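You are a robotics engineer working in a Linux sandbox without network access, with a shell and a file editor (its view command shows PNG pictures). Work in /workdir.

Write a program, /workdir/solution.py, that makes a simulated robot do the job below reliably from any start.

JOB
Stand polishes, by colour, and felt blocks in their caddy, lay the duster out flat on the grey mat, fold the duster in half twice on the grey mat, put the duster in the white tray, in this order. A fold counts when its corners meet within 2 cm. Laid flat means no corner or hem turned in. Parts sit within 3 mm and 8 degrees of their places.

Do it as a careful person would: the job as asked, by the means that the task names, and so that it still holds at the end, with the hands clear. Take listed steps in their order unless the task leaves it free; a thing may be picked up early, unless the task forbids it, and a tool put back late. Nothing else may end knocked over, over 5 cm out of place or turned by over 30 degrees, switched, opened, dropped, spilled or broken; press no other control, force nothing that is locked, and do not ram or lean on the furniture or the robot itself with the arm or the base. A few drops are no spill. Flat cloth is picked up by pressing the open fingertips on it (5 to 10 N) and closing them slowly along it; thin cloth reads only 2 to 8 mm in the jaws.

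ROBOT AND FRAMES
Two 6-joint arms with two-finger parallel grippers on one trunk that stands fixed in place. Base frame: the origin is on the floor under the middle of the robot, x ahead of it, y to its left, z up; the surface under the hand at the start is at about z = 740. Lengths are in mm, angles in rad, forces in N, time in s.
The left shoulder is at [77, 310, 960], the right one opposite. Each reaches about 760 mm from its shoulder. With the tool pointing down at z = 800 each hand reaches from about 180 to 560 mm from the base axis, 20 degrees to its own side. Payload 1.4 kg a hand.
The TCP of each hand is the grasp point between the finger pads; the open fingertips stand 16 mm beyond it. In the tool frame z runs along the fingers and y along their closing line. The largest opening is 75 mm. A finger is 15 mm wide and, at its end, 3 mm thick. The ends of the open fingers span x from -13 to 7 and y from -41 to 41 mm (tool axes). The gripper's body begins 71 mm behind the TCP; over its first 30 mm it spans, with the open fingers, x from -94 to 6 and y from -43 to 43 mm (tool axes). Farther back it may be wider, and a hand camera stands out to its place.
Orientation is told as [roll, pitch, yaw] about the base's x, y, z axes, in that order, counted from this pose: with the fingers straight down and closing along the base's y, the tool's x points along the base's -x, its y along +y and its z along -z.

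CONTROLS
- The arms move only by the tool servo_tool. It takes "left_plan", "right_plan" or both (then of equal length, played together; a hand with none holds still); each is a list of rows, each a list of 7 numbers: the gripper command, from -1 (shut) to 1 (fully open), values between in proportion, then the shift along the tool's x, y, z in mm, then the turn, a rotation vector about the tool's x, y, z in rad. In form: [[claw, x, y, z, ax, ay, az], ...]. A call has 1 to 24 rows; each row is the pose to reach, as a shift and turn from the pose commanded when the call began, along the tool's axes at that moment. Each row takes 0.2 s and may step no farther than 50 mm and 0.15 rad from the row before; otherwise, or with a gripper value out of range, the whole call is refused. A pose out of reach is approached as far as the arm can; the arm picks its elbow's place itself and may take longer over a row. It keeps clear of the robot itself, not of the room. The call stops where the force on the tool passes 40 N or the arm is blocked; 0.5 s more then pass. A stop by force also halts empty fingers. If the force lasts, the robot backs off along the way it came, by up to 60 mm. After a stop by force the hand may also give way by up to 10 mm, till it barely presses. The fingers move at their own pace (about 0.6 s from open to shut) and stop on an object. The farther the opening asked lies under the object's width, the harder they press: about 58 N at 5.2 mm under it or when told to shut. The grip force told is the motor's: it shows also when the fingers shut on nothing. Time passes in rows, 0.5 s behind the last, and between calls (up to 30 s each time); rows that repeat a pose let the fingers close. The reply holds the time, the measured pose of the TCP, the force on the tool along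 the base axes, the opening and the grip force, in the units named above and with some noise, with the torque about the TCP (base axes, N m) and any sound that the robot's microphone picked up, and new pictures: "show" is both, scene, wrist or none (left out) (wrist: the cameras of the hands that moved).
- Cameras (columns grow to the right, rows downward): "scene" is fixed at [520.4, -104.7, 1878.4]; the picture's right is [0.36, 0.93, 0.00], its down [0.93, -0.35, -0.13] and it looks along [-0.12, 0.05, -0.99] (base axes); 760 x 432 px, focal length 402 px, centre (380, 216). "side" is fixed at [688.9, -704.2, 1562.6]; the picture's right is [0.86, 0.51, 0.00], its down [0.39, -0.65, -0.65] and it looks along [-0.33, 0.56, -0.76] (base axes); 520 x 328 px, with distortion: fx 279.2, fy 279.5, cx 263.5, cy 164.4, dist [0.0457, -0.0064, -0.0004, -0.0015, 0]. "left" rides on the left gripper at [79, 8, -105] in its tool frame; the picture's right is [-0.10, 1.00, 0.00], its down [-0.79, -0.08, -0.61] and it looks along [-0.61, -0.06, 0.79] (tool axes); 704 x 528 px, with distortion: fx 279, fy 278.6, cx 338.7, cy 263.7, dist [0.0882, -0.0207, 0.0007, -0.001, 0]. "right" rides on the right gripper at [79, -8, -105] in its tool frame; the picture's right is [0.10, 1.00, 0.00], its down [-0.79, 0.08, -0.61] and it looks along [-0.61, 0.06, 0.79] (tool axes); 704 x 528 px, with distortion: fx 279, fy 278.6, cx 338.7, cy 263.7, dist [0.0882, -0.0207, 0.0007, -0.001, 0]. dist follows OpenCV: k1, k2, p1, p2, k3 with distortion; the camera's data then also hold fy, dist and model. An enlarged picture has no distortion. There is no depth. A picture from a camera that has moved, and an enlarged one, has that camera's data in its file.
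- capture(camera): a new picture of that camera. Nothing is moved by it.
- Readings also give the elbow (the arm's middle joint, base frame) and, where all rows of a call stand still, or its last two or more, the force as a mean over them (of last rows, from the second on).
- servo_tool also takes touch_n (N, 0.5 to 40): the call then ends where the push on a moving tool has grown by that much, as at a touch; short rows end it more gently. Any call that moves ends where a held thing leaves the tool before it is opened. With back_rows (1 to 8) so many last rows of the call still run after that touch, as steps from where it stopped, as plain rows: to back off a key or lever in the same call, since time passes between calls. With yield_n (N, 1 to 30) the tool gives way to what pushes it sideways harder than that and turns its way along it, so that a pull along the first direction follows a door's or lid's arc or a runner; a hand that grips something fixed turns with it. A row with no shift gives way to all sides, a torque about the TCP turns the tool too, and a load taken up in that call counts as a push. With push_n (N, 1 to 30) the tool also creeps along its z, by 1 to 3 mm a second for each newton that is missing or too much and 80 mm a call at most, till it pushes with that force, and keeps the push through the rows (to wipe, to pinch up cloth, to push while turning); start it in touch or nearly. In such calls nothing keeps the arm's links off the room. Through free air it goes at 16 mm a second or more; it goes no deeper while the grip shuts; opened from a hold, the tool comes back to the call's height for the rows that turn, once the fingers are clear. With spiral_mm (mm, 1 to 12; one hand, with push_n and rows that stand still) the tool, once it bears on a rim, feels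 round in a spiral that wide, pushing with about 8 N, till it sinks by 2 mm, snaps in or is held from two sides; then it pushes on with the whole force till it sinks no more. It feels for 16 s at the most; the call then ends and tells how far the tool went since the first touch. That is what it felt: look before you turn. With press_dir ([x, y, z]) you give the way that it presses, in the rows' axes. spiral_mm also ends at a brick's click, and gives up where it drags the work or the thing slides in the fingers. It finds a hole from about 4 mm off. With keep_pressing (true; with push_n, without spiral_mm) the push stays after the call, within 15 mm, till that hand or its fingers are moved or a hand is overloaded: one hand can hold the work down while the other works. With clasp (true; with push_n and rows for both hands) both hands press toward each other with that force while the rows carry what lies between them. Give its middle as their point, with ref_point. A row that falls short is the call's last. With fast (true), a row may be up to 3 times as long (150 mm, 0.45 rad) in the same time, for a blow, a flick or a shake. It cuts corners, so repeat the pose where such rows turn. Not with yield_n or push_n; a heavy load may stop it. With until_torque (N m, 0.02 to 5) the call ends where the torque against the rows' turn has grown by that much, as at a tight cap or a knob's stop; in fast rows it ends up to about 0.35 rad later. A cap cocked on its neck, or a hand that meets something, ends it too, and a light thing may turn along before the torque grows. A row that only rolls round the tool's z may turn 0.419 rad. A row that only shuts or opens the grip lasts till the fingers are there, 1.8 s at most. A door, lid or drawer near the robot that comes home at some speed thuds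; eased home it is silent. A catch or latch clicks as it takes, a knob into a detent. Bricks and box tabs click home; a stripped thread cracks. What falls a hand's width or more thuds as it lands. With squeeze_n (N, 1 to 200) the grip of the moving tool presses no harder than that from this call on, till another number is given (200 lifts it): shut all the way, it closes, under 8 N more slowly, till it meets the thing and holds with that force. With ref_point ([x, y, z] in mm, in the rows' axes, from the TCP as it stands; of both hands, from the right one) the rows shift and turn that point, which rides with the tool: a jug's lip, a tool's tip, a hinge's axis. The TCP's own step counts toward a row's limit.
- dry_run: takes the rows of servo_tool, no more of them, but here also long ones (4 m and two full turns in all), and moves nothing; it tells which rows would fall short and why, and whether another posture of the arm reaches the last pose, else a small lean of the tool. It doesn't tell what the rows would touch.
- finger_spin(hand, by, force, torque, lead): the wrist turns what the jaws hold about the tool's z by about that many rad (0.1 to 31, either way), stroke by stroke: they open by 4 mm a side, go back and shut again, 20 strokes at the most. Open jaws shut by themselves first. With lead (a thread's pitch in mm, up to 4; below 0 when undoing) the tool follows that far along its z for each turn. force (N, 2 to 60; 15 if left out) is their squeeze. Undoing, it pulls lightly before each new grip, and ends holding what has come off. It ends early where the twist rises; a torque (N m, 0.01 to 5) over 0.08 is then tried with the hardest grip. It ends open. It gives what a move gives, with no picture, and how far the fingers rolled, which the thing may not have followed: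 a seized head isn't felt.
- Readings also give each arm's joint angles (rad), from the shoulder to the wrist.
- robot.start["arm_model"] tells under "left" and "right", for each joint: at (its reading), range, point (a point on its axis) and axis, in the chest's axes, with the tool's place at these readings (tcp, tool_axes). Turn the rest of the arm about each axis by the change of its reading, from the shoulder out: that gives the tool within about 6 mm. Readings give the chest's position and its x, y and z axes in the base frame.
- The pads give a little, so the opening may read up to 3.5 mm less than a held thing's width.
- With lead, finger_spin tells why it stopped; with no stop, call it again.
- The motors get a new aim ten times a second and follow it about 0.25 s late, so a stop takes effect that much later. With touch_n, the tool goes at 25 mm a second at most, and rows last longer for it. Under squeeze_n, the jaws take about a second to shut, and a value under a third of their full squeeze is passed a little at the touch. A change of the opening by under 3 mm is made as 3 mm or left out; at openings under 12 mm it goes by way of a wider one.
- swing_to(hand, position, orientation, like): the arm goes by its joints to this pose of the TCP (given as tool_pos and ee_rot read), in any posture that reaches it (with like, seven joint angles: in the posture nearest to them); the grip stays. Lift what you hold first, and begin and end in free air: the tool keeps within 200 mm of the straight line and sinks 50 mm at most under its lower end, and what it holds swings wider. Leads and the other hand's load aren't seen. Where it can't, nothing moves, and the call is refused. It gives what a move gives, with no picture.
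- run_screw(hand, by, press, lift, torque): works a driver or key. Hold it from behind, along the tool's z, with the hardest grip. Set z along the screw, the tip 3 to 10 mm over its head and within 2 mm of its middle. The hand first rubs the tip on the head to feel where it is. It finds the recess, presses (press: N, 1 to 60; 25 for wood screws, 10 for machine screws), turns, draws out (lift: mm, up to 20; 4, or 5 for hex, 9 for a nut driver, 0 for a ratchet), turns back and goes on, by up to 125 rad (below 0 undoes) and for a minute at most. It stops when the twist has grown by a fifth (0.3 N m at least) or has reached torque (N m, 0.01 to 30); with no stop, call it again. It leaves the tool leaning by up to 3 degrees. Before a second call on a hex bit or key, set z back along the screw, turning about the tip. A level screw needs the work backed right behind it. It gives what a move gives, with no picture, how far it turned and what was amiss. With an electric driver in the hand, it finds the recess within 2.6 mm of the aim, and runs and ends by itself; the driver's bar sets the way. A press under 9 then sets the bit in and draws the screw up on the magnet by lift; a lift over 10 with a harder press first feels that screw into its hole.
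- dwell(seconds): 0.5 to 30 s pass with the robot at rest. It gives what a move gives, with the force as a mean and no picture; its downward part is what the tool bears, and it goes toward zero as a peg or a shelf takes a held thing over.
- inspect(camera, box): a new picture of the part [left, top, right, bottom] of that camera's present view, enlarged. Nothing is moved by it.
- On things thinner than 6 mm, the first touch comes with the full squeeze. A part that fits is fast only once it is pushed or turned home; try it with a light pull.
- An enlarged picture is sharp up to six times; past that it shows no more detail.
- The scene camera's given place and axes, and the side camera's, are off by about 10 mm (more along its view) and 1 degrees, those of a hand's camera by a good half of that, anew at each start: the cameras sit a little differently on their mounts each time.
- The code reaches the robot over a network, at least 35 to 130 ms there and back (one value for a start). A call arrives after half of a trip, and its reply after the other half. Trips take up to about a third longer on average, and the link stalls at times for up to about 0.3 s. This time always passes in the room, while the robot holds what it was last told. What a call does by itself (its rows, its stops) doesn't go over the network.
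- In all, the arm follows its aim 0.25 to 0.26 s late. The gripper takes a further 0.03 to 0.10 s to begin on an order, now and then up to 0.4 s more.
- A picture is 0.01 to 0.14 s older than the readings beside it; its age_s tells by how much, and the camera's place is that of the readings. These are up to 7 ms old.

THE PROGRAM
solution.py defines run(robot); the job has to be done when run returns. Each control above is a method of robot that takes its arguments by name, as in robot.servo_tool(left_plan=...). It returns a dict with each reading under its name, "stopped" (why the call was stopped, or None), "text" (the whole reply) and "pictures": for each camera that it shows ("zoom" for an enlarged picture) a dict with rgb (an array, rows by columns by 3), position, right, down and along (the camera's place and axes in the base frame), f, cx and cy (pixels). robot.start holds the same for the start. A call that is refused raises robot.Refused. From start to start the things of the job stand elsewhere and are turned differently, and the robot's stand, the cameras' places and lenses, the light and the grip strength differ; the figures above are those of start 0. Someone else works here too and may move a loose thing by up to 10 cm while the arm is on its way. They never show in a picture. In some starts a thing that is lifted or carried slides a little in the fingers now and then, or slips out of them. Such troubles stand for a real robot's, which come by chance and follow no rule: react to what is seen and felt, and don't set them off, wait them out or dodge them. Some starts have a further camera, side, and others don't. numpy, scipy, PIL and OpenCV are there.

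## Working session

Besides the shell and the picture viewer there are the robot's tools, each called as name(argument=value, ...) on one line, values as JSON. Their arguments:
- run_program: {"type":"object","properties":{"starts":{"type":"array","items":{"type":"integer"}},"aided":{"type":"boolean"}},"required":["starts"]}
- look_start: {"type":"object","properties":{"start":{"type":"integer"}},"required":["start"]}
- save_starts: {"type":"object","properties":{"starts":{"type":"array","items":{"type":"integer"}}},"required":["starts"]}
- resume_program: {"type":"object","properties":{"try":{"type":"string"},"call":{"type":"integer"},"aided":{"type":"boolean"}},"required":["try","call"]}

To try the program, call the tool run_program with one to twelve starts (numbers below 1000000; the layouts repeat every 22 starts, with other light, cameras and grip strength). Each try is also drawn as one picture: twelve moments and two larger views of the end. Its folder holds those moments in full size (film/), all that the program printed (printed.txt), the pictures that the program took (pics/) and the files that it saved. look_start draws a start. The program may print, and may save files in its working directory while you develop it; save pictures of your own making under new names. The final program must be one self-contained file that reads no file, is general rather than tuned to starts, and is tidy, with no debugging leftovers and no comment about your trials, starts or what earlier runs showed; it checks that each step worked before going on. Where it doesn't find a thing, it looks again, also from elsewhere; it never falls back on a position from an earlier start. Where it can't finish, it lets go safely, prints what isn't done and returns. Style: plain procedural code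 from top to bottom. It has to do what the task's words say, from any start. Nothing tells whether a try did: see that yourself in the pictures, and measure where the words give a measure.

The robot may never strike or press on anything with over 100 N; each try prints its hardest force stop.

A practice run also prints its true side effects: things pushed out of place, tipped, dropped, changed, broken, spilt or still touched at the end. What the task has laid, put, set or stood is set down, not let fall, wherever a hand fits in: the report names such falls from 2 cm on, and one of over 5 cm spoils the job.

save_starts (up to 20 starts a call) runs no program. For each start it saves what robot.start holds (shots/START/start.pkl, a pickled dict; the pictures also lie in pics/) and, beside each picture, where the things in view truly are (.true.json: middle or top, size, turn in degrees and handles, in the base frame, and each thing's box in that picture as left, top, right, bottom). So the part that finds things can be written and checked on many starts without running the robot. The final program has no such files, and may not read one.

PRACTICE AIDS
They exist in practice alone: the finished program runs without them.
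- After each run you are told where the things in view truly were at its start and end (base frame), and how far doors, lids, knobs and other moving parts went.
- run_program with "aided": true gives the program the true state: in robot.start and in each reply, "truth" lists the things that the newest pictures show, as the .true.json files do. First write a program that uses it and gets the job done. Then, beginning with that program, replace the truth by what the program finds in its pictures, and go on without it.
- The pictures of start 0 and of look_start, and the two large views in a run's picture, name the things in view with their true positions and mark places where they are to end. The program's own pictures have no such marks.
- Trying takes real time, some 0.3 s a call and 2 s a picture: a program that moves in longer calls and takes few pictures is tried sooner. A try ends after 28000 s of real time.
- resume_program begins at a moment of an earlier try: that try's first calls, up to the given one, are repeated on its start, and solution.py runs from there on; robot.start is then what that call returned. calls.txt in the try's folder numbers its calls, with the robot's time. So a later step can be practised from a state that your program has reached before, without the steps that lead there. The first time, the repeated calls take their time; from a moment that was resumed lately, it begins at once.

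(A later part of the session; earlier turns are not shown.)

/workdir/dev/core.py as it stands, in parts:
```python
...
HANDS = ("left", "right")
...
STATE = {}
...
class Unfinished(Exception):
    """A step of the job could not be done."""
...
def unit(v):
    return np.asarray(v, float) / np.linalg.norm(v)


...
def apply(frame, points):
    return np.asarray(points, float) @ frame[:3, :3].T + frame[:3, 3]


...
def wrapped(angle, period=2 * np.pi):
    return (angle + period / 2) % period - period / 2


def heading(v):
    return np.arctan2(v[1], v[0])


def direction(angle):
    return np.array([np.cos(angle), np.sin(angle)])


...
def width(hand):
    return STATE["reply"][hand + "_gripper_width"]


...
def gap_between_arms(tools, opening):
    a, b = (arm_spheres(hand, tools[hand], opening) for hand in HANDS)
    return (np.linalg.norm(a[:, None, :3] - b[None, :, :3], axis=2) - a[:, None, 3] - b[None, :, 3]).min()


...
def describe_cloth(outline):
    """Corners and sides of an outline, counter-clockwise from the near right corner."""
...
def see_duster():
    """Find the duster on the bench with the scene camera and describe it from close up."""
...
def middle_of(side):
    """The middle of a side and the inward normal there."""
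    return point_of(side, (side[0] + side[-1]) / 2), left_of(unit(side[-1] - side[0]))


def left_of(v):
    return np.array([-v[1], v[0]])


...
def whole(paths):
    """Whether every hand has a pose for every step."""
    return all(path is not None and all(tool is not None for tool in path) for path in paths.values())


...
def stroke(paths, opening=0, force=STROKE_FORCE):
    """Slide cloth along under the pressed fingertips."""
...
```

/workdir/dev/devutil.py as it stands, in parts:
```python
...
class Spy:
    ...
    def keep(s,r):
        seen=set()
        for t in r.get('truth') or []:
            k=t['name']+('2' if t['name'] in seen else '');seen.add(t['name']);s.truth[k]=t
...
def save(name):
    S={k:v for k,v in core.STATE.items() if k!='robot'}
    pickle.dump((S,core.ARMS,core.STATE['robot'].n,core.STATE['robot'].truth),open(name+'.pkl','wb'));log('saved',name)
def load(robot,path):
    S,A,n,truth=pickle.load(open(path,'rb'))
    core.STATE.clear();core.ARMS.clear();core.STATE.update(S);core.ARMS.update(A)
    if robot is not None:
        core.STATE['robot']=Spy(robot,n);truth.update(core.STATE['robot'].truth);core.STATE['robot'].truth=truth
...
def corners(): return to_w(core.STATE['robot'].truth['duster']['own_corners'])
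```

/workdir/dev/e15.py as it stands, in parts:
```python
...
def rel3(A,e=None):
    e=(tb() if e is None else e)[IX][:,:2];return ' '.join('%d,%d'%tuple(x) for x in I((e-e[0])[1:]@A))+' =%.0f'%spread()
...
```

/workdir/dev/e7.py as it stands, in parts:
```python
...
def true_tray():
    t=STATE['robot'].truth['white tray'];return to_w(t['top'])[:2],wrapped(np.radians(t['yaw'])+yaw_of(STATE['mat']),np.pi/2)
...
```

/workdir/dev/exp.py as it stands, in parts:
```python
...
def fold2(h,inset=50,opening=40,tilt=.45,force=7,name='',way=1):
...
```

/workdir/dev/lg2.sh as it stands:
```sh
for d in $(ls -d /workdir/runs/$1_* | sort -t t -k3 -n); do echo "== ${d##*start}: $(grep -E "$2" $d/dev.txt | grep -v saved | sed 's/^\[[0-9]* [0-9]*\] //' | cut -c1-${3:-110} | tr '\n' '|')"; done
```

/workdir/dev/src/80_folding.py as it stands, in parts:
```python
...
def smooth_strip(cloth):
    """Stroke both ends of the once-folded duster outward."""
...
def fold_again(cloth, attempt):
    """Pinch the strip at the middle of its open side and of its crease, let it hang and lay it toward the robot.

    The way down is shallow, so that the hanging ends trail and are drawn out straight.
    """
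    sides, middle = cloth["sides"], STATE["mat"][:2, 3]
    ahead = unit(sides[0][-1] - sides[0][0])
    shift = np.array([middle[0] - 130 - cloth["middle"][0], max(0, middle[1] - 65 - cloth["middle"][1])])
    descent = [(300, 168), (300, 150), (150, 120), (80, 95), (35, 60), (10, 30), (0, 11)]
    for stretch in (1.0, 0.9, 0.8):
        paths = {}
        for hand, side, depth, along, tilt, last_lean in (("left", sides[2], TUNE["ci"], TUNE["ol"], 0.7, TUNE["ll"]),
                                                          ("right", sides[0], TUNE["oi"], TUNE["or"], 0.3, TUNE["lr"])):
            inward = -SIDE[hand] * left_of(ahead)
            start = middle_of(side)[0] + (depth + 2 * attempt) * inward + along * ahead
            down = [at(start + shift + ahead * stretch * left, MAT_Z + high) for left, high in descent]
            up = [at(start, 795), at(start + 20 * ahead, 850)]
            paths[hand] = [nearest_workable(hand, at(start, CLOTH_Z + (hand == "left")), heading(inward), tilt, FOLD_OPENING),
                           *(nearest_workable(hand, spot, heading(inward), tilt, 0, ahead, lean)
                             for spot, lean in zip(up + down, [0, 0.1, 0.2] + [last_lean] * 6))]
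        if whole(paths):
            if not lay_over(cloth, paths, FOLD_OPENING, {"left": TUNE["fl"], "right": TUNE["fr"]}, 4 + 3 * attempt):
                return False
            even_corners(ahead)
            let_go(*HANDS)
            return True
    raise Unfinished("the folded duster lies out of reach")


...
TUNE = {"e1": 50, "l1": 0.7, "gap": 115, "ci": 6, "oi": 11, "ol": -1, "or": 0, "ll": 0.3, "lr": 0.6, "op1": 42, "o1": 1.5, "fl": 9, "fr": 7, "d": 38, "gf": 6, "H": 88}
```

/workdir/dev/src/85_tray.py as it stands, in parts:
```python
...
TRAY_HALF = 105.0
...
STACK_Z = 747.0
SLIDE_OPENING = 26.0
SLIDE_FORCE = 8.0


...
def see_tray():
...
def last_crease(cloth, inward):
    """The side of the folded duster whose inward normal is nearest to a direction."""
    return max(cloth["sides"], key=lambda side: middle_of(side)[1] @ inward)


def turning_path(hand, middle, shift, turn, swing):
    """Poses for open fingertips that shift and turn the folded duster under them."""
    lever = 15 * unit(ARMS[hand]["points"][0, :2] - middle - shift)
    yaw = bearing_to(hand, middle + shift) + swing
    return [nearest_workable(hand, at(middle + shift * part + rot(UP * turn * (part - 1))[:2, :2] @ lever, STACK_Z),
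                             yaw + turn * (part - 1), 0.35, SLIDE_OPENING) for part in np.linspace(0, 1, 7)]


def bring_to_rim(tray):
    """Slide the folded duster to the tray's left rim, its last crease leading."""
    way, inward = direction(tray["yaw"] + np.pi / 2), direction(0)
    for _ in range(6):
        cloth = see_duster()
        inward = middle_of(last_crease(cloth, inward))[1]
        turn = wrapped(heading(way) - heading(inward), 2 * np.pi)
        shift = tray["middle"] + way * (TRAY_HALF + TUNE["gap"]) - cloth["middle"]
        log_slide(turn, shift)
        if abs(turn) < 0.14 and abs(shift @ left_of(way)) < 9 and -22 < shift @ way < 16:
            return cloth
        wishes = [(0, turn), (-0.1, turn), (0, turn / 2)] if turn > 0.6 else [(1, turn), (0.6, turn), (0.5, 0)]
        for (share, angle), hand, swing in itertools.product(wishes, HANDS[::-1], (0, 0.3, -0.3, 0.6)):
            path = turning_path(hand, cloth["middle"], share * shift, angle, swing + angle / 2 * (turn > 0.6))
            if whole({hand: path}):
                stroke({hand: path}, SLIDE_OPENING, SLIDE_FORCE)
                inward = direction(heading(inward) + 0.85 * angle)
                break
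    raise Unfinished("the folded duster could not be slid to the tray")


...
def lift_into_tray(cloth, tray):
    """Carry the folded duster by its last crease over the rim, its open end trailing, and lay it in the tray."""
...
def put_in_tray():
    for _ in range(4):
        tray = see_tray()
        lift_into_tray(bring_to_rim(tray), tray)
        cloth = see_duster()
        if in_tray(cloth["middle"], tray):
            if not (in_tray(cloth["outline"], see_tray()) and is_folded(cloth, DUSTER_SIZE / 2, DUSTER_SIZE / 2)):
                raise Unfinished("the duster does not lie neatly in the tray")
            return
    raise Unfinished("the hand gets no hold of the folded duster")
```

View /workdir/out/a.png

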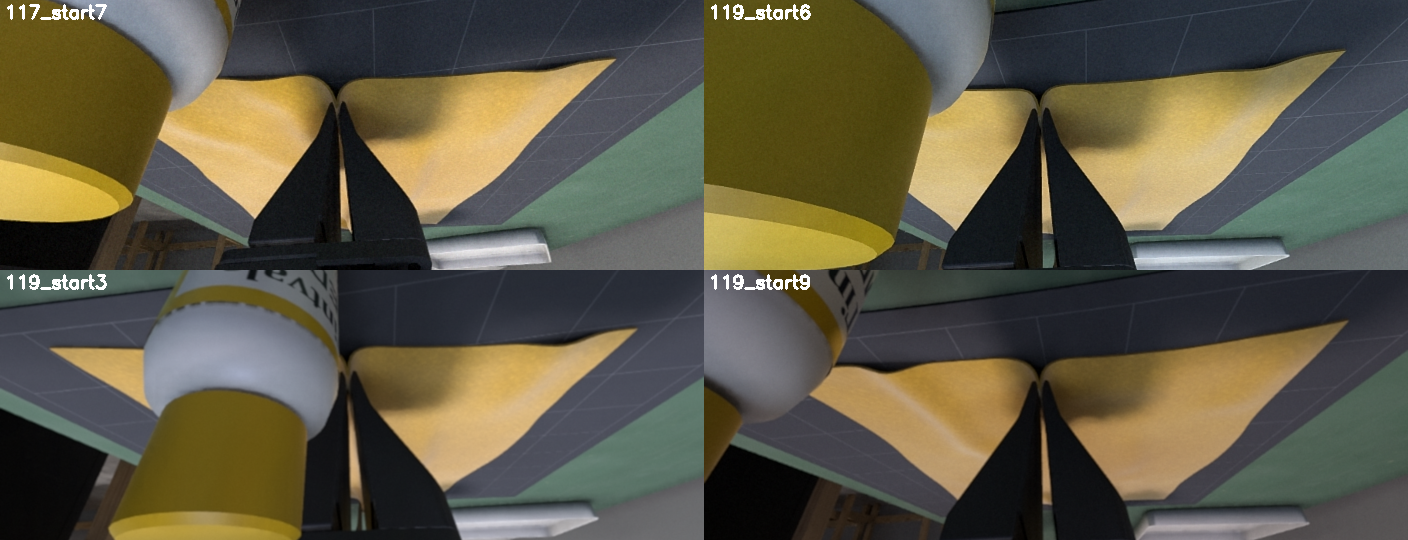

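```bash
cd /workdir/dev; python3 - <<'E'
p='src/85_tray.py';s=open(p).read()
s=s.replace('''SLIDE_OPENING = 26.0
''','''SLIDE_OPENING = 26.0
TURN_OPENING = 60.0
''')
s=s.replace('def turning_path(hand, middle, shift, turn, swing):','def turning_path(hand, middle, shift, turn, swing, opening):').replace('0.35, SLIDE_OPENING) for part','0.35, opening) for part')
a=s.index('    for _ in range(6):');b=s.index('    raise Unfinished("the folded duster could not be slid')
s=s[:a]+'''    for _ in range(9):
        cloth = see_duster()
        inward = middle_of(last_crease(cloth, inward))[1]
        turn = wrapped(heading(way) - heading(inward), 2 * np.pi)
        shift = tray["middle"] + way * (TRAY_HALF + TUNE["gap"]) - cloth["middle"]
        log_slide(turn, shift)
        if abs(turn) < 0.14 and abs(shift @ left_of(way)) < 9 and -22 < shift @ way < 16:
            return cloth
        on_the_spot = abs(turn) > 0.5
        turn = np.clip(turn, -1.05, 1.05)
        wishes = [(0, turn), (-0.1, turn), (0, turn / 2)] if on_the_spot else [(1, turn), (0.6, turn), (0.5, 0)]
        opening = TURN_OPENING if on_the_spot else SLIDE_OPENING
        for (share, angle), hand, swing in itertools.product(wishes, HANDS[::-1], (0, 0.3, -0.3, 0.6)):
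            path = turning_path(hand, cloth["middle"], share * shift, angle, swing + angle / 2 * on_the_spot, opening)
            if whole({hand: path}):
                stroke({hand: path}, opening, SLIDE_FORCE)
                inward = direction(heading(inward) + 0.6 * angle)
                break
'''+s[b:]
s=s.replace('''    """Slide the folded duster to the tray's left rim, its last crease leading."""
    way, inward = direction(tray["yaw"] + np.pi / 2), direction(0)
''','''    """Slide the folded duster to the tray's left rim, its last crease leading.

    `inward` points from that crease into the duster. Each turn is kept so small
    that the crease is known again afterwards, however little the duster followed.
    """
    way = direction(tray["yaw"] + np.pi / 2)
''').replace('def bring_to_rim(tray):','def bring_to_rim(tray, inward):')
s=s.replace('''    for _ in range(4):
        tray = see_tray()
        lift_into_tray(bring_to_rim(tray), tray)
''','''    inward = direction(0)
    for _ in range(4):
        tray = see_tray()
        lift_into_tray(bring_to_rim(tray, inward), tray)
        inward = direction(tray["yaw"] + np.pi / 2)
''')
open(p,'w').write(s)
p='src/80_folding.py';s=open(p).read()
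s=s.replace('np.array([middle[0] - 130 - cloth["middle"][0], max(0','np.array([max(middle[0] - 130, 320) - cloth["middle"][0], max(0')
open(p,'w').write(s)
E
python3 mk.py; cat > full.py <<'E'
from e16 import *
def nop(*a,**k): pass
core.log=nop;core.log_fit=nop;core.log_aim=nop;core.log_stroke=nop
def wrap(name,before=None,after=None):
    f=getattr(core,name)
    def g(*a,**k):
        if before: before(*a,**k)
        r=f(*a,**k)
        if after: after(r,*a,**k)
        return r
    setattr(core,name,g)
def trayA(): w=direction(true_tray()[1]+np.pi/2);return np.array([w,left_of(w)]).T
def b_again(d,n):
    keep('turned',d);c0=corners()[IX][:,:2];ax=unit(d['sides'][0][-1]-d['sides'][0][0]);A=REC['A']=np.c_[ax,left_of(ax)];log('TB0',I(np.array([c0[1]-c0[0],c0[3]-c0[2]])@A))
def a_again(r,d,n):
    if r: d=see_duster();log('F2',rel3(REC['A'],corners()));keep('fold2',d)
def a_lay(d): log('LAY',''.join(s[0] for s in REC['nlay']),'%.3f'%REC['layA']);keep('laid',d)
def a_rim(d,*a): log('RIM',rel3(trayA(),corners()));keep('staged',d);REC['t0']=true_tray()[0]
def a_tray(r,*a):
    d=see_duster();t=true_tray()[0];A=trayA();o=(d['outline']-t)@A;log('TR',rel3(A,corners()),'box',I([o.min(0),o.max(0)]),'tray',I(t-REC['t0']));keep('tray',d)
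def log_slide(turn,shift): REC['sl']=REC.get('sl','')+' %.1f'%turn
def log_clamp():
    if 'sl' in REC: log('SL',REC.pop('sl'),'CL',rel3(trayA()),width('right'))
    else: log('IN',rel3(trayA()))
core.log_slide=log_slide;core.log_clamp=log_clamp
wrap('fold_again',b_again,a_again);wrap('lay_out',None,a_lay);wrap('bring_to_rim',None,a_rim);wrap('lift_into_tray',None,a_tray)
wrap('calibrate',None,lambda r:save('cal'));wrap('stock_caddy',None,lambda r:(save('stocked'),log('PARTS %.0f'%STATE['robot'].t)))
wrap('move_part',lambda plan,c,f:REC.__setitem__('pm',REC.get('pm',0)+1))
def go(robot,limit=1300):
    LIMIT[0]=limit;core.run(Spy(robot));log('moves',REC.get('pm'))
E
cat > ../solution.py <<'E'
import sys,os; sys.path.insert(0,'/workdir/dev')
from full import *
@guarded
def run(robot): go(robot)
E
python3 - <<'E'
import sys;sys.path.insert(0,'/workdir/dev')
import full,core,inspect
from full import *
print(core.STATE is STATE,TUNE)
import pickle;load(None,'/workdir/runs/124_start10/fold2.pkl');R=pickle.load(open('/workdir/runs/124_start10/rec.pkl','rb'))
d=describe_cloth(R['turned']['outline']) if 'turned' in R else describe_cloth(pickle.load(open('/workdir/runs/096_start10/rec.pkl','rb'))['turned']['outline'])
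core.stroke=lambda p:print({h:[apply(T,[0,0,16]).round() for T in v] for h,v in p.items()},gap_between_arms({h:v[0] for h,v in p.items()},0))
core.smooth_strip(d);print(d['corners'])
E
```

```text
2195 lines; dup set() unused [] undefined set()
True {'e1': 50, 'l1': 0.7, 'gap': 115, 'ci': 6, 'oi': 11, 'ol': -1, 'or': 0, 'll': 0.3, 'lr': 0.6, 'op1': 42, 'o1': 1.5, 'fl': 9, 'fr': 7, 'd': 38, 'gf': 6, 'H': 88}
{'right': [array([496.,  31., 746.]), array([510.,  30., 746.]), array([524.,  30., 746.])], 'left': [array([308.,  74., 746.]), array([294.,  74., 746.]), array([280.,  75., 746.])]} 87.40141633300868
[[247. -19.]
 [546. -26.]
 [548. 124.]
 [252. 131.]]
```

run_program(starts=[220,221,222,223,224,225,226,227,228,229,230,231], aided=true)

```text
start 220: the program ran to its end; ended at 820 s after 459 calls; force stops 0; side effects: none; picture: runs/125_start220/film.png
truly, at the start (base frame, mm): polish caddy middle [556.0, 348.0, 757.0], turned 83.0 degrees; coarse polish middle [439.0, 284.0, 786.0], turned -103.0 degrees; medium polish middle [328.0, 224.0, 786.0], turned -22.0 degrees; fine polish middle [454.0, 396.0, 786.0], turned 95.0 degrees; felt block middle [388.0, 392.0, 772.0], turned 153.0 degrees; felt block middle [422.0, 205.0, 772.0], turned 134.0 degrees; duster middle [405.0, -380.0, 750.0], its own corners [[315.0, -250.0, 741.0], [282.0, -456.0, 741.0], [477.0, -502.0, 741.0], [502.0, -267.0, 741.0]], 52% lying open; grey mat top [475.0, -30.0, 742.0], turned -90.0 degrees; white tray top [663.0, -394.0, 744.0], turned -77.0 degrees
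truly, at the end (base frame, mm): polish caddy middle [555.0, 347.0, 757.0], turned 84.0 degrees; coarse polish middle [545.0, 257.0, 794.0], turned 175.0 degrees; medium polish middle [550.0, 309.0, 794.0], turned -14.0 degrees; fine polish middle [556.0, 360.0, 794.0], turned 149.0 degrees; felt block middle [566.0, 445.0, 780.0], turned 84.0 degrees; felt block middle [562.0, 406.0, 780.0], turned -96.0 degrees; duster middle [648.0, -369.0, 749.0], its own corners [[713.0, -279.0, 756.0], [690.0, -304.0, 752.0], [686.0, -284.0, 767.0], [699.0, -282.0, 762.0]], 27% lying open; grey mat top [475.0, -30.0, 742.0], turned -90.0 degrees; white tray top [663.0, -394.0, 744.0], turned -77.0 degrees
Done: the caddy is stocked and the duster lies in the tray, folded twice.

start 221: the program ran to its end; ended at 966 s after 509 calls; force stops 0; side effects: none; picture: runs/125_start221/film.png
truly, at the start (base frame, mm): polish caddy middle [568.0, 323.0, 757.0], turned -109.0 degrees; coarse polish middle [425.0, 316.0, 786.0], turned 13.0 degrees; medium polish middle [385.0, 208.0, 786.0], turned 0.0 degrees; fine polish middle [366.0, 272.0, 786.0], turned -140.0 degrees; felt block middle [437.0, 439.0, 772.0], turned -112.0 degrees; felt block middle [294.0, 265.0, 772.0], turned 75.0 degrees; duster middle [391.0, -354.0, 740.0], its own corners [[244.0, -189.0, 735.0], [239.0, -490.0, 716.0], [530.0, -512.0, 741.0], [546.0, -211.0, 745.0]], 100% lying open; grey mat top [475.0, -30.0, 742.0], turned -90.0 degrees; white tray top [661.0, -379.0, 744.0], turned -86.0 degrees; tray middle [661.0, -379.0, 752.0], turned -86.0 degrees
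truly, at the end (base frame, mm): polish caddy middle [567.0, 322.0, 757.0], turned -109.0 degrees; coarse polish middle [596.0, 409.0, 794.0], turned 69.0 degrees; medium polish middle [579.0, 359.0, 794.0], turned 40.0 degrees; fine polish middle [562.0, 310.0, 794.0], turned -69.0 degrees; felt block middle [535.0, 229.0, 780.0], turned -109.0 degrees; felt block middle [548.0, 267.0, 780.0], turned 71.0 degrees; duster middle [626.0, -192.0, 748.0], its own corners [[679.0, -111.0, 741.0], [680.0, -104.0, 746.0], [678.0, -99.0, 743.0], [663.0, -108.0, 744.0]], 26% lying open; grey mat top [475.0, -30.0, 742.0], turned -90.0 degrees; white tray top [661.0, -379.0, 744.0], turned -86.0 degrees
Stopped: the folded duster could not be slid to the tray. Not done: put it in the tray.

start 222: the program ran to its end; ended at 700 s after 409 calls; force stops 0; side effects: none; picture: runs/125_start222/film.png
truly, at the start (base frame, mm): polish caddy middle [528.0, 469.0, 757.0], turned -79.0 degrees; coarse polish middle [329.0, 467.0, 786.0], turned -139.0 degrees; medium polish middle [348.0, 402.0, 786.0], turned 11.0 degrees; fine polish middle [424.0, 612.0, 786.0], turned 8.0 degrees; felt block middle [352.0, 632.0, 772.0], turned 163.0 degrees; felt block middle [259.0, 403.0, 772.0], turned 5.0 degrees; duster middle [345.0, -204.0, 741.0], its own corners [[193.0, -43.0, 736.0], [187.0, -345.0, 730.0], [488.0, -359.0, 741.0], [496.0, -57.0, 746.0]], 100% lying open; grey mat top [425.0, 120.0, 742.0], turned -90.0 degrees; white tray top [633.0, -188.0, 744.0], turned -73.0 degrees
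truly, at the end (base frame, mm): polish caddy middle [528.0, 469.0, 757.0], turned -79.0 degrees; coarse polish middle [511.0, 559.0, 794.0], turned -99.0 degrees; medium polish middle [521.0, 508.0, 794.0], turned 67.0 degrees; fine polish middle [530.0, 457.0, 794.0], turned 63.0 degrees; felt block middle [547.0, 374.0, 780.0], turned 101.0 degrees; felt block middle [539.0, 412.0, 780.0], turned -79.0 degrees; duster middle [631.0, -179.0, 748.0], its own corners [[677.0, -78.0, 745.0], [673.0, -92.0, 748.0], [652.0, -83.0, 749.0], [658.0, -78.0, 748.0]], 28% lying open; grey mat top [425.0, 120.0, 742.0], turned -90.0 degrees; white tray top [633.0, -188.0, 744.0], turned -73.0 degrees
Done: the caddy is stocked and the duster lies in the tray, folded twice.

start 223: the program ran to its end; ended at 713 s after 416 calls; force stops 0; side effects: none; picture: runs/125_start223/film.png
truly, at the start (base frame, mm): polish caddy middle [589.0, 420.0, 757.0], turned 112.0 degrees; coarse polish middle [455.0, 392.0, 786.0], turned -70.0 degrees; medium polish middle [458.0, 278.0, 787.0], turned 126.0 degrees; fine polish middle [385.0, 570.0, 786.0], turned -64.0 degrees; felt block middle [318.0, 472.0, 772.0], turned 108.0 degrees; felt block middle [353.0, 387.0, 772.0], turned -59.0 degrees; duster middle [388.0, -279.0, 740.0], its own corners [[237.0, -125.0, 720.0], [238.0, -426.0, 728.0], [538.0, -427.0, 741.0], [533.0, -125.0, 742.0]], 100% lying open; grey mat top [475.0, 70.0, 742.0], turned -90.0 degrees; white tray top [687.0, -272.0, 744.0], turned -82.0 degrees
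truly, at the end (base frame, mm): polish caddy middle [583.0, 419.0, 757.0], turned 115.0 degrees; coarse polish middle [621.0, 337.0, 794.0], turned -120.0 degrees; medium polish middle [600.0, 385.0, 794.0], turned 135.0 degrees; fine polish middle [578.0, 432.0, 794.0], turned -160.0 degrees; felt block middle [543.0, 508.0, 780.0], turned 115.0 degrees; felt block middle [559.0, 473.0, 780.0], turned -65.0 degrees; duster middle [678.0, -267.0, 749.0], its own corners [[735.0, -176.0, 745.0], [740.0, -192.0, 749.0], [715.0, -173.0, 748.0], [716.0, -173.0, 746.0]], 27% lying open; grey mat top [475.0, 70.0, 742.0], turned -90.0 degrees; white tray top [689.0, -277.0, 744.0], turned -82.0 degrees
Done: the caddy is stocked and the duster lies in the tray, folded twice.

start 224: the program ran to its end; ended at 756 s after 421 calls; force stops 0; side effects: none; picture: runs/125_start224/film.png
truly, at the start (base frame, mm): polish caddy middle [496.0, 389.0, 757.0], turned -81.0 degrees; coarse polish middle [300.0, 326.0, 786.0], turned 17.0 degrees; medium polish middle [386.0, 318.0, 786.0], turned -26.0 degrees; fine polish middle [346.0, 387.0, 786.0], turned 40.0 degrees; felt block middle [290.0, 466.0, 772.0], turned -96.0 degrees; felt block middle [268.0, 257.0, 772.0], turned 26.0 degrees; duster middle [347.0, -395.0, 741.0], its own corners [[200.0, -229.0, 741.0], [187.0, -530.0, 726.0], [485.0, -554.0, 741.0], [503.0, -253.0, 742.0]], 100% lying open; grey mat top [425.0, 20.0, 742.0], turned -90.0 degrees; white tray top [621.0, -333.0, 744.0], turned -93.0 degrees
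truly, at the end (base frame, mm): polish caddy middle [495.0, 389.0, 757.0], turned -82.0 degrees; coarse polish middle [482.0, 479.0, 794.0], turned 40.0 degrees; medium polish middle [489.0, 428.0, 794.0], turned -2.0 degrees; fine polish middle [498.0, 377.0, 794.0], turned -56.0 degrees; felt block middle [503.0, 331.0, 780.0], turned 98.0 degrees; felt block middle [510.0, 292.0, 780.0], turned 99.0 degrees; duster middle [612.0, -340.0, 750.0], its own corners [[689.0, -259.0, 745.0], [668.0, -273.0, 750.0], [667.0, -260.0, 748.0], [677.0, -261.0, 747.0]], 26% lying open; grey mat top [425.0, 20.0, 742.0], turned -90.0 degrees; white tray top [621.0, -333.0, 744.0], turned -93.0 degrees
Done: the caddy is stocked and the duster lies in the tray, folded twice.

start 225: the program ran to its end; ended at 677 s after 404 calls; force stops 0; side effects: none; picture: runs/125_start225/film.png
truly, at the start (base frame, mm): polish caddy middle [496.0, 501.0, 757.0], turned -97.0 degrees; coarse polish middle [398.0, 559.0, 786.0], turned 70.0 degrees; medium polish middle [373.0, 433.0, 786.0], turned 101.0 degrees; fine polish middle [336.0, 500.0, 786.0], turned -142.0 degrees; felt block middle [281.0, 608.0, 772.0], turned -58.0 degrees; felt block middle [265.0, 412.0, 772.0], turned -84.0 degrees; duster middle [357.0, -162.0, 741.0], its own corners [[203.0, -3.0, 741.0], [199.0, -304.0, 741.0], [503.0, -314.0, 741.0], [506.0, -14.0, 744.0]], 100% lying open; grey mat top [425.0, 170.0, 742.0], turned -90.0 degrees; white tray top [615.0, -155.0, 744.0], turned -88.0 degrees; tray middle [615.0, -155.0, 752.0], turned -88.0 degrees
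truly, at the end (base frame, mm): polish caddy middle [495.0, 501.0, 757.0], turned -97.0 degrees; coarse polish middle [507.0, 591.0, 794.0], turned 93.0 degrees; medium polish middle [499.0, 539.0, 794.0], turned 93.0 degrees; fine polish middle [493.0, 487.0, 794.0], turned -89.0 degrees; felt block middle [484.0, 403.0, 780.0], turned -98.0 degrees; felt block middle [489.0, 442.0, 780.0], turned -97.0 degrees; duster middle [609.0, -153.0, 749.0], its own corners [[682.0, -73.0, 745.0], [669.0, -84.0, 750.0], [667.0, -69.0, 748.0], [667.0, -70.0, 747.0]], 27% lying open; grey mat top [425.0, 170.0, 742.0], turned -90.0 degrees; white tray top [615.0, -155.0, 744.0], turned -88.0 degrees
Done: the caddy is stocked and the duster lies in the tray, folded twice.

start 226: the program ran to its end; ended at 832 s after 473 calls; force stops 0; side effects: none; picture: runs/125_start226/film.png
truly, at the start (base frame, mm): polish caddy middle [581.0, 400.0, 757.0], turned -66.0 degrees; coarse polish middle [392.0, 336.0, 786.0], turned -116.0 degrees; medium polish middle [459.0, 255.0, 786.0], turned 37.0 degrees; fine polish middle [301.0, 363.0, 786.0], turned -175.0 degrees; felt block middle [372.0, 416.0, 772.0], turned 16.0 degrees; felt block middle [301.0, 259.0, 772.0], turned -130.0 degrees; duster middle [392.0, -308.0, 740.0], its own corners [[246.0, -142.0, 737.0], [239.0, -443.0, 716.0], [530.0, -468.0, 741.0], [548.0, -166.0, 744.0]], 100% lying open; grey mat top [475.0, 20.0, 742.0], turned -90.0 degrees; white tray top [673.0, -306.0, 744.0], turned -85.0 degrees
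truly, at the end (base frame, mm): polish caddy middle [580.0, 399.0, 757.0], turned -66.0 degrees; coarse polish middle [543.0, 482.0, 794.0], turned -32.0 degrees; medium polish middle [564.0, 435.0, 794.0], turned 57.0 degrees; fine polish middle [584.0, 387.0, 794.0], turned 88.0 degrees; felt block middle [604.0, 345.0, 780.0], turned -66.0 degrees; felt block middle [619.0, 309.0, 780.0], turned -66.0 degrees; duster middle [664.0, -306.0, 749.0], its own corners [[728.0, -215.0, 745.0], [719.0, -230.0, 748.0], [705.0, -217.0, 748.0], [713.0, -216.0, 748.0]], 27% lying open; grey mat top [475.0, 20.0, 742.0], turned -90.0 degrees; white tray top [673.0, -306.0, 744.0], turned -85.0 degrees
Done: the caddy is stocked and the duster lies in the tray, folded twice.

start 227: the program ran to its end; ended at 776 s after 436 calls; force stops 0; side effects: none; picture: runs/125_start227/film.png
truly, at the start (base frame, mm): polish caddy middle [581.0, 479.0, 757.0], turned -109.0 degrees; coarse polish middle [408.0, 454.0, 786.0], turned 50.0 degrees; medium polish middle [449.0, 345.0, 786.0], turned 28.0 degrees; fine polish middle [425.0, 568.0, 786.0], turned 168.0 degrees; felt block middle [321.0, 576.0, 772.0], turned 9.0 degrees; felt block middle [315.0, 399.0, 772.0], turned 22.0 degrees; duster middle [399.0, -238.0, 742.0], its own corners [[263.0, -64.0, 743.0], [237.0, -363.0, 718.0], [529.0, -403.0, 741.0], [562.0, -117.0, 741.0]], 100% lying open; grey mat top [475.0, 120.0, 742.0], turned -90.0 degrees; white tray top [671.0, -224.0, 744.0], turned -64.0 degrees
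truly, at the end (base frame, mm): polish caddy middle [580.0, 479.0, 757.0], turned -109.0 degrees; coarse polish middle [610.0, 565.0, 794.0], turned 76.0 degrees; medium polish middle [593.0, 516.0, 794.0], turned 53.0 degrees; fine polish middle [575.0, 467.0, 794.0], turned 178.0 degrees; felt block middle [548.0, 386.0, 780.0], turned 71.0 degrees; felt block middle [560.0, 423.0, 780.0], turned 71.0 degrees; duster middle [643.0, -207.0, 751.0], its own corners [[680.0, -110.0, 765.0], [663.0, -125.0, 762.0], [665.0, -110.0, 774.0], [670.0, -118.0, 761.0]], 27% lying open; grey mat top [475.0, 120.0, 742.0], turned -90.0 degrees; white tray top [672.0, -227.0, 744.0], turned -64.0 degrees
Stopped: the duster does not lie neatly in the tray. Not done: put it in the tray.

start 228: the program ran to its end; ended at 565 s after 290 calls; force stops 0; side effects: none; picture: runs/125_start228/film.png
truly, at the start (base frame, mm): polish caddy middle [497.0, 359.0, 757.0], turned 98.0 degrees; coarse polish middle [328.0, 359.0, 786.0], turned -107.0 degrees; medium polish middle [319.0, 235.0, 786.0], turned 44.0 degrees; fine polish middle [359.0, 516.0, 786.0], turned -120.0 degrees; felt block middle [269.0, 418.0, 772.0], turned -112.0 degrees; felt block middle [320.0, 301.0, 772.0], turned -92.0 degrees; duster middle [349.0, -304.0, 741.0], its own corners [[199.0, -140.0, 740.0], [188.0, -442.0, 733.0], [490.0, -461.0, 741.0], [502.0, -159.0, 745.0]], 100% lying open; grey mat top [425.0, 20.0, 742.0], turned -90.0 degrees; white tray top [638.0, -335.0, 744.0], turned -91.0 degrees
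truly, at the end (base frame, mm): polish caddy middle [497.0, 359.0, 757.0], turned 98.0 degrees; coarse polish middle [328.0, 359.0, 786.0], turned -107.0 degrees; medium polish middle [319.0, 235.0, 786.0], turned 44.0 degrees; fine polish middle [359.0, 516.0, 786.0], turned -120.0 degrees; felt block middle [269.0, 418.0, 772.0], turned -112.0 degrees; felt block middle [320.0, 301.0, 772.0], turned -92.0 degrees; duster middle [349.0, -304.0, 741.0], its own corners [[199.0, -140.0, 740.0], [188.0, -442.0, 733.0], [490.0, -461.0, 741.0], [502.0, -159.0, 745.0]], 100% lying open; grey mat top [425.0, 20.0, 742.0], turned -90.0 degrees; white tray top [638.0, -335.0, 744.0], turned -91.0 degrees
Stopped: not all of the polishes and felt blocks stand in the caddy. Not done: stand the polishes and felt blocks in the caddy; lay the duster out and fold it in half; fold it in half again; put it in the tray.

start 229: the program ran to its end; ended at 851 s after 482 calls; force stops 0; side effects: none; picture: runs/125_start229/film.png
truly, at the start (base frame, mm): polish caddy middle [543.0, 451.0, 757.0], turned -108.0 degrees; coarse polish middle [373.0, 373.0, 786.0], turned -140.0 degrees; medium polish middle [405.0, 307.0, 786.0], turned -84.0 degrees; fine polish middle [308.0, 565.0, 786.0], turned -32.0 degrees; felt block middle [340.0, 494.0, 772.0], turned 58.0 degrees; felt block middle [278.0, 361.0, 772.0], turned 131.0 degrees; duster middle [349.0, -351.0, 741.0], its own corners [[188.0, -199.0, 735.0], [197.0, -501.0, 741.0], [501.0, -496.0, 741.0], [491.0, -195.0, 742.0]], 100% lying open; grey mat top [425.0, 70.0, 742.0], turned -90.0 degrees; white tray top [657.0, -248.0, 744.0], turned -89.0 degrees
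truly, at the end (base frame, mm): polish caddy middle [543.0, 451.0, 757.0], turned -108.0 degrees; coarse polish middle [570.0, 537.0, 794.0], turned -98.0 degrees; medium polish middle [554.0, 488.0, 794.0], turned -57.0 degrees; fine polish middle [539.0, 438.0, 794.0], turned -5.0 degrees; felt block middle [525.0, 394.0, 780.0], turned 72.0 degrees; felt block middle [513.0, 358.0, 780.0], turned -108.0 degrees; duster middle [644.0, -243.0, 749.0], its own corners [[709.0, -158.0, 745.0], [703.0, -170.0, 747.0], [687.0, -151.0, 748.0], [691.0, -155.0, 747.0]], 27% lying open; grey mat top [425.0, 70.0, 742.0], turned -90.0 degrees; white tray top [657.0, -248.0, 744.0], turned -89.0 degrees
Done: the caddy is stocked and the duster lies in the tray, folded twice.

start 230: the program ran to its end; ended at 843 s after 459 calls; force stops 0; side effects: none; picture: runs/125_start230/film.png
truly, at the start (base frame, mm): polish caddy middle [523.0, 510.0, 757.0], turned 108.0 degrees; coarse polish middle [406.0, 521.0, 786.0], turned -124.0 degrees; medium polish middle [302.0, 413.0, 786.0], turned 31.0 degrees; fine polish middle [270.0, 577.0, 786.0], turned -176.0 degrees; felt block middle [363.0, 642.0, 772.0], turned 42.0 degrees; felt block middle [380.0, 422.0, 772.0], turned -103.0 degrees; duster middle [345.0, -246.0, 741.0], its own corners [[189.0, -90.0, 735.0], [191.0, -389.0, 735.0], [493.0, -395.0, 741.0], [492.0, -95.0, 742.0]], 100% lying open; grey mat top [425.0, 170.0, 742.0], turned -90.0 degrees; white tray top [604.0, -192.0, 744.0], turned -94.0 degrees; tray middle [604.0, -192.0, 752.0], turned -94.0 degrees
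truly, at the end (base frame, mm): polish caddy middle [522.0, 510.0, 757.0], turned 108.0 degrees; coarse polish middle [550.0, 424.0, 794.0], turned 163.0 degrees; medium polish middle [534.0, 473.0, 794.0], turned 33.0 degrees; fine polish middle [518.0, 522.0, 794.0], turned 81.0 degrees; felt block middle [504.0, 566.0, 780.0], turned -72.0 degrees; felt block middle [493.0, 604.0, 780.0], turned -72.0 degrees; duster middle [595.0, -195.0, 751.0], its own corners [[661.0, -111.0, 745.0], [656.0, -133.0, 750.0], [644.0, -111.0, 749.0], [652.0, -109.0, 747.0]], 25% lying open; grey mat top [425.0, 170.0, 742.0], turned -90.0 degrees; white tray top [606.0, -199.0, 744.0], turned -94.0 degrees
Done: the caddy is stocked and the duster lies in the tray, folded twice.

start 231: the program ran to its end; ended at 1262 s after 702 calls; force stops 0; side effects: none; picture: runs/125_start231/film.png
truly, at the start (base frame, mm): polish caddy middle [552.0, 415.0, 757.0], turned 69.0 degrees; coarse polish middle [384.0, 261.0, 786.0], turned 53.0 degrees; medium polish middle [501.0, 232.0, 786.0], turned 94.0 degrees; fine polish middle [396.0, 328.0, 786.0], turned -80.0 degrees; felt block middle [312.0, 366.0, 772.0], turned 100.0 degrees; felt block middle [329.0, 229.0, 772.0], turned 177.0 degrees; duster middle [390.0, -365.0, 740.0], its own corners [[238.0, -207.0, 728.0], [237.0, -509.0, 727.0], [537.0, -516.0, 741.0], [538.0, -214.0, 744.0]], 100% lying open; grey mat top [475.0, -30.0, 742.0], turned -90.0 degrees; white tray top [663.0, -352.0, 744.0], turned -90.0 degrees
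truly, at the end (base frame, mm): polish caddy middle [552.0, 415.0, 757.0], turned 69.0 degrees; coarse polish middle [520.0, 330.0, 794.0], turned 122.0 degrees; medium polish middle [538.0, 379.0, 794.0], turned 119.0 degrees; fine polish middle [557.0, 427.0, 794.0], turned -25.0 degrees; felt block middle [573.0, 470.0, 780.0], turned 69.0 degrees; felt block middle [587.0, 506.0, 780.0], turned 69.0 degrees; duster middle [486.0, 5.0, 744.0], its own corners [[338.0, 158.0, 743.0], [336.0, -142.0, 743.0], [638.0, -136.0, 743.0], [606.0, 161.0, 744.0]], 99% lying open; grey mat top [475.0, -30.0, 742.0], turned -90.0 degrees; white tray top [663.0, -352.0, 744.0], turned -90.0 degrees
Stopped: the hands get no even hold of the duster. Not done: lay the duster out and fold it in half; fold it in half again; put it in the tray.
```

```bash
cd /workdir/dev; sh lg2.sh 125 . 100
```

```text
== 220: PARTS 330|LAY ldppppp 0.949|TK r [10, 13] [133, -135] 2.2|TK l [15, 15] [130, -130] 2.8|TB0 [[-4, -4], [-3, -2]]|TK r [8, 16] [130, 136, -135, -133] 3.9|S [10, 12] TN -9,-13 4,13 -2,16 =30 W (3.6, 3.9)|pulled -17 3,-8 4,14 -3,16 =25|S [6, 11] TN -5,-11 5,13 -1,15 =26|pulled -15 6,-7 5,13 -2,15 =23|S [11, 22] TN -2,-11 7,11 0,14 =25|F2 -3,-11 7,12 0,14 =25|RIM -3,-13 6,13 0,15 =28|SL  1.9 0.9 0.0 0.0 CL -3,-13 4,13 -17,19 =35 2.8|call 448 servo_tool stopped:  ['right hand out of reach, approached as far as the arm can: row 4 (ro|IN 0,-14 2,13 -18,17 =36|call 450 servo_tool stopped:  ['right hand out of reach, approached as far as the arm can: row 3 (ro|call 451 servo_tool stopped:  ['right hand out of reach, approached as far as the arm can: row 3 (ro|call 452 servo_tool stopped:  ['right hand out of reach, approached as far as the arm can: row 3 (ro|TR 0,-14 1,13 -19,14 =34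 box [[-55, -78], [94, 83]] tray [0, 0]|moves 5|
== 221: PARTS 360|LAY ldp 0.976|TK r [10, 16] [134, -134] 2.2|TK l [15, 11] [132, -131] 2.7|TB0 [[-1, -4], [-4, -1]]|TK r [0, 15] [133, 135, -135, -132] 4.6|call 302 servo_tool stopped:  ["right hand out of reach, approached as far as the arm can: row 1 (ro|TB0 [[-2, -4], [-3, -2]]|TK r [-5, 10] [130, 133, -137, -132] 4.3|call 335 servo_tool stopped:  ["right hand out of reach, approached as far as the arm can: row 1 (ro|TB0 [[-1, -5], [-1, 0]]|TK r [-2, 9] [130, 129, -138, -137] 4.1|S [7, 3] TF -10,-13 6,-17 -1,-17 =17 W (1.9, 3.8)|F2 -9,-12 5,-16 -1,-17 =17|moves 5|
== 222: PARTS 326|LAY lp 0.976|TK r [10, 18] [134, -134] 2.2|TK l [14, 14] [130, -132] 2.7|TB0 [[-3, -4], [-2, -1]]|TK r [12, 16] [131, 134, -134, -133] 3.8|S [31, 26] TN -24,-22 8,3 -12,-16 =41 W (1.9, 2.2)|pulled -33 1,-10 6,2 -8,-1 =14|S [15, 16] TN -8,-13 7,1 -11,-12 =22|call 314 servo_tool stopped:  ["right hand out of reach, approached as far as the arm can: row 1 (ro|call 315 servo_tool stopped:  ["right hand out of reach, approached as far as the arm can: row 1 (ro|pulled -13 -5,-13 4,2 -8,-13 =19|S [14, 17] TN -9,-13 5,3 -8,-13 =21|call 321 servo_tool stopped:  ["right hand out of reach, approached as far as the arm can: row 1 (ro|F2 -11,-14 5,2 -9,-13 =23|RIM -10,-18 5,3 -4,-14 =25|SL  2.0 1.0 0.0 0.0 0.0 CL -8,-19 4,4 -9,-14 =25 7.8|IN -7,-18 -4,8 -20,-10 =26|TR -6,-18 -3,7 -18,-10 =25 box [[-74, -82], [96, 83]] tray [0, 0]|moves 5|
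== 223: PARTS 323|LAY ldp 0.973|TK r [11, 18] [133, -135] 2.7|TK l [16, 14] [131, -131] 2.3|TB0 [[-5, -4], [-5, -1]]|TK r [12, 17] [130, 134, -136, -134] 3.4|S [25, 20] TN -21,-19 3,1 -17,-15 =31 W (1.9, 3.4)|pulled -30 -4,-17 2,1 -2,-14 =19|S [13, 17] TN -9,-14 3,1 -11,-14 =21|call 321 servo_tool stopped:  ["right hand out of reach, approached as far as the arm can: row 1 (ro|call 322 servo_tool stopped:  ["right hand out of reach, approached as far as the arm can: row 1 (ro|pulled -18 0,-15 3,1 -1,-14 =16|S [13, 16] TF -8,-14 3,1 -11,-14 =21|call 328 servo_tool stopped:  ["right hand out of reach, approached as far as the arm can: row 1 (ro|F2 -8,-14 4,0 -10,-15 =21|RIM -8,-17 3,1 -8,-14 =21|SL  1.9 0.8 0.0 0.0 0.0 CL -7,-17 4,-1 -14,-13 =22 3.8|IN -8,-18 0,1 -24,-20 =32|TR -6,-18 0,1 -22,-21 =31 box [[-70, -74], [97, 88]] tray [2, -5]|moves 5|
== 224: PARTS 343|LAY lp 0.977|TK r [10, 14] [134, -136] 2.1|TK l [17, 12] [130, -133] 2.1|TB0 [[-5, -3], [-5, 0]]|TK r [10, 18] [131, 138, -133, -134] 4.2|S [13, 23] TN -10,-20 2,3 -2,0 =26 W (2.9, 4.2)|pulled -23 4,-9 2,3 -2,1 =12|S [8, 15] TN -4,-13 3,2 -2,1 =17|pulled -19 6,-7 3,3 -1,1 =11|S [0, 0] TN -2,-12 3,2 -2,1 =15|F2 -2,-11 3,3 -2,2 =15|RIM -2,-12 4,6 -1,6 =19|SL  1.5 0.5 0.0 -0.0 -0.1 0.0 CL 0,-12 4,7 -8,4 =20 3.1|IN 4,-12 1,10 -11,7 =24|TR 3,-12 0,10 -12,8 =25 box [[-89, -72], [76, 100]] tray [0, 0]|moves 5|
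== 225: PARTS 302|call 206 servo_tool stopped:  ['right hand out of reach, approached as far as the arm can: row 12 (r|call 208 servo_tool stopped:  ['right hand out of reach, approached as far as the arm can: row 2 (ro|LAY ldp 0.973|TK r [12, 19] [136, -131] 2.6|TK l [19, 12] [129, -135] 2.0|TB0 [[-3, -8], [-3, -2]]|TK r [10, 16] [135, 139, -131, -131] 4.9|S [18, 9] TN -13,-17 4,-8 0,-7 =21 W (1.7, 4.6)|pulled -20 3,-13 4,-6 2,-5 =13|S [8, 6] TN -4,-13 2,-8 0,-8 =14|F2 -4,-12 3,-8 0,-8 =13|RIM 0,-13 5,-7 3,-8 =13|SL  1.8 0.8 0.1 0.0 -0.1 CL 1,-14 5,-7 -1,-8 =14 8.7|IN -4,-15 1,0 -15,0 =18|TR -4,-15 1,0 -14,-2 =17 box [[-81, -77], [80, 81]] tray [0, 0]|moves 5|
== 226: PARTS 386|LAY ldppp 0.973|TK r [11, 18] [134, -135] 2.5|TK l [15, 14] [129, -135] 2.7|TB0 [[-4, -5], [-6, -1]]|TK r [8, 15] [131, 137, -135, -134] 3.1|S [14, 19] TN -8,-16 5,2 1,-3 =22 W (2.5, 2.9)|pulled -23 7,-9 4,1 0,-1 =11|S [7, 15] TN -2,-14 5,1 0,-4 =17|pulled -18 8,-10 4,0 -1,-2 =13|S [8, 15] TN -1,-12 5,1 0,-4 =14|F2 -3,-14 6,1 1,-4 =17|RIM -1,-14 5,2 2,-3 =17|SL  1.8 0.8 0.0 0.0 -0.0 CL 0,-15 5,3 -7,-3 =18 2.9|IN 0,-16 1,8 -13,-5 =24|TR 0,-15 0,8 -14,-5 =23 box [[-83, -74], [83, 91]] tray [0, 0]|moves 6|
== 227: PARTS 340|LAY ldppp 0.953|TK r [9, 15] [134, -135] 2.6|TK l [15, 14] [130, -132] 2.2|TB0 [[-7, -6], [-6, -1]]|TK r [14, 15] [126, 133, -138, -129] 2.4|S [17, 7] TN -4,-13 12,-6 1,-5 =17 W (3.4, 2.4)|pulled -17 5,-15 16,-5 5,-6 =17|S [16, 7] TN 2,-12 17,-6 6,-6 =18|pulled -17 8,-13 18,-3 7,-5 =18|S [18, 8] TN 1,-12 19,-4 7,-5 =20|F2 1,-12 19,-4 8,-5 =20|RIM 2,-12 19,-2 8,-4 =20|SL  2.2 1.1 0.1 0.0 CL 3,-12 18,1 -5,1 =23 2.9|call 420 servo_tool stopped:  ['right hand out of reach, approached as far as the arm can: row 6 (ro|IN 2,-13 9,1 -3,9 =23|call 422 servo_tool stopped:  ['right hand out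 of reach, approached as far as the arm can: row 4 (ro|call 423 servo_tool stopped:  ['right hand out of reach, approached as far as the arm can: row 3 (ro|TR 3,-12 9,1 -3,9 =23 box [[-52, -64], [101, 101]] tray [1, -3]|call 431 servo_tool stopped:  ["left hand out of reach, approached as far as the arm can: row 18 (ro|call 432 servo_tool stopped:  ["left hand out of reach, approached as far as the arm can: row 1 (row|moves 5|
== 228: moves 16|
== 229: PARTS 330|call 250 servo_tool stopped: in row 5 (right hand): the held thing left the tool; t [] [] ['pinch', |call 258 servo_tool stopped: in row 5 (right hand): the held thing left the tool; t [] [] ['pinch', |LAY lldpp 0.979|TK r [12, 19] [135, -133] 2.6|TK l [18, 12] [128, -134] 1.9|TB0 [[-2, -8], [-2, 0]]|TK r [9, 13] [132, 136, -134, -134] 2.9|S [11, 14] TN -6,-12 5,1 -6,-7 =17 W (4.3, 2.9)|pulled -18 5,-9 4,1 -2,-2 =10|S [10, 15] TN -3,-14 6,0 -2,-7 =17|call 387 servo_tool stopped:  ["right hand out of reach, approached as far as the arm can: row 5 (ro|call 388 servo_tool stopped:  ["right hand out of reach, approached as far as the arm can: row 1 (ro|call 389 servo_tool stopped:  ["right hand out of reach, approached as far as the arm can: row 1 (ro|pulled -13 4,-12 5,0 -1,-4 =13|S [10, 15] TN -2,-14 7,-1 0,-7 =16|call 395 servo_tool stopped:  ["right hand out of reach, approached as far as the arm can: row 2 (ro|F2 -3,-15 6,-1 -1,-7 =17|RIM -2,-15 6,0 2,-5 =17|SL  1.7 0.7 0.0 0.0 0.0 CL -2,-16 6,1 -4,-6 =19 3.8|IN -3,-18 5,3 -15,-12 =25|TR -3,-18 4,4 -15,-12 =25 box [[-85, -75], [93, 91]] tray [0, 0]|moves 5|
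== 230: PARTS 344|LAY ldp 0.979|TK r [14, 15] [134, -135] 2.3|TK l [17, 14] [129, -131] 2.6|call 283 servo_tool stopped:  ["left hand out of reach, approached as far as the arm can: row 20 (ro|call 284 servo_tool stopped:  ["left hand out of reach, approached as far as the arm can: row 1 (row|call 285 servo_tool stopped:  ["left hand out of reach, approached as far as the arm can: row 2 (row|TB0 [[-4, -2], [-6, 0]]|TK r [71, 1] [115, 121, -151, -151] 2.9|call 305 servo_tool stopped:  ["left hand out of reach, approached as far as the arm can: row 1 (row|call 307 servo_tool stopped:  ['left hand out of reach, approached as far as the arm can: row 3 (row|TB0 [[-3, -4], [-1, 2]]|TK r [6, 16] [132, 134, -133, -132] 4.4|call 339 servo_tool stopped:  ["right hand out of reach, approached as far as the arm can: row 24 (r|S [9, 10] TN -3,-7 4,3 -9,-6 =16 W (2.3, 4.2)|call 350 servo_tool stopped:  ["right hand out of reach, approached as far as the arm can: row 2 (ro|call 351 servo_tool stopped:  ["right hand out of reach, approached as far as the arm can: row 1 (ro|call 352 servo_tool stopped:  ["right hand out of reach, approached as far as the arm can: row 1 (ro|pulled 0 -3,-7 4,3 -10,-5 =16|S [9, 10] TN -4,-6 4,3 -10,-5 =16|call 361 servo_tool stopped:  ["right hand out of reach, approached as far as the arm can: row 2 (ro|call 362 servo_tool stopped:  ["right hand out of reach, approached as far as the arm can: row 1 (ro|call 363 servo_tool stopped:  ["right hand out of reach, approached as far as the arm can: row 1 (ro|pulled 0 -4,-6 3,3 -10,-5 =15|S [10, 10] TN -4,-6 4,3 -9,-6 =16|call 369 servo_tool stopped:  ['left hand out of reach, approached as far as the arm can: row 9 (row|F2 -5,-5 4,3 -8,-5 =14|RIM -5,-6 3,3 -8,-3 =12|SL  2.1 1.1 0.1 0.1 0.1 CL -4,-8 2,4 -23,-3 =25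 4.0|IN -1,-9 -1,8 -27,-1 =28|TR -1,-9 -3,8 -24,-6 =25 box [[-80, -77], [90, 102]] tray [2, -7]|moves 5|
== 231: PARTS 326|call 231 servo_tool stopped:  ["left hand out of reach, approached as far as the arm can: row 1 (row|call 271 servo_tool stopped:  ['left hand out of reach, approached as far as the arm can: row 1 (row|LAY lldpppp 0.971|TK l [18, 11] [127, -131] 2.4|LAY ppp 0.952|TK l [19, 7] [126, -133] 2.4|LAY p 0.972|TK l [19, 9] [126, -133] 2.7|LAY p 0.969|TK l [19, 12] [128, -131] 2.7|LAY p 0.967|TK l [21, 10] [126, -131] 2.0|LAY p 0.966|TK l [20, 6] [125, -133] 2.0|LAY ppp 0.954|TK l [20, 14] [126, -128] 2.0|LAY pppp 0.957|TK l [19, 7] [124, -132] 2.4|moves 5|
```

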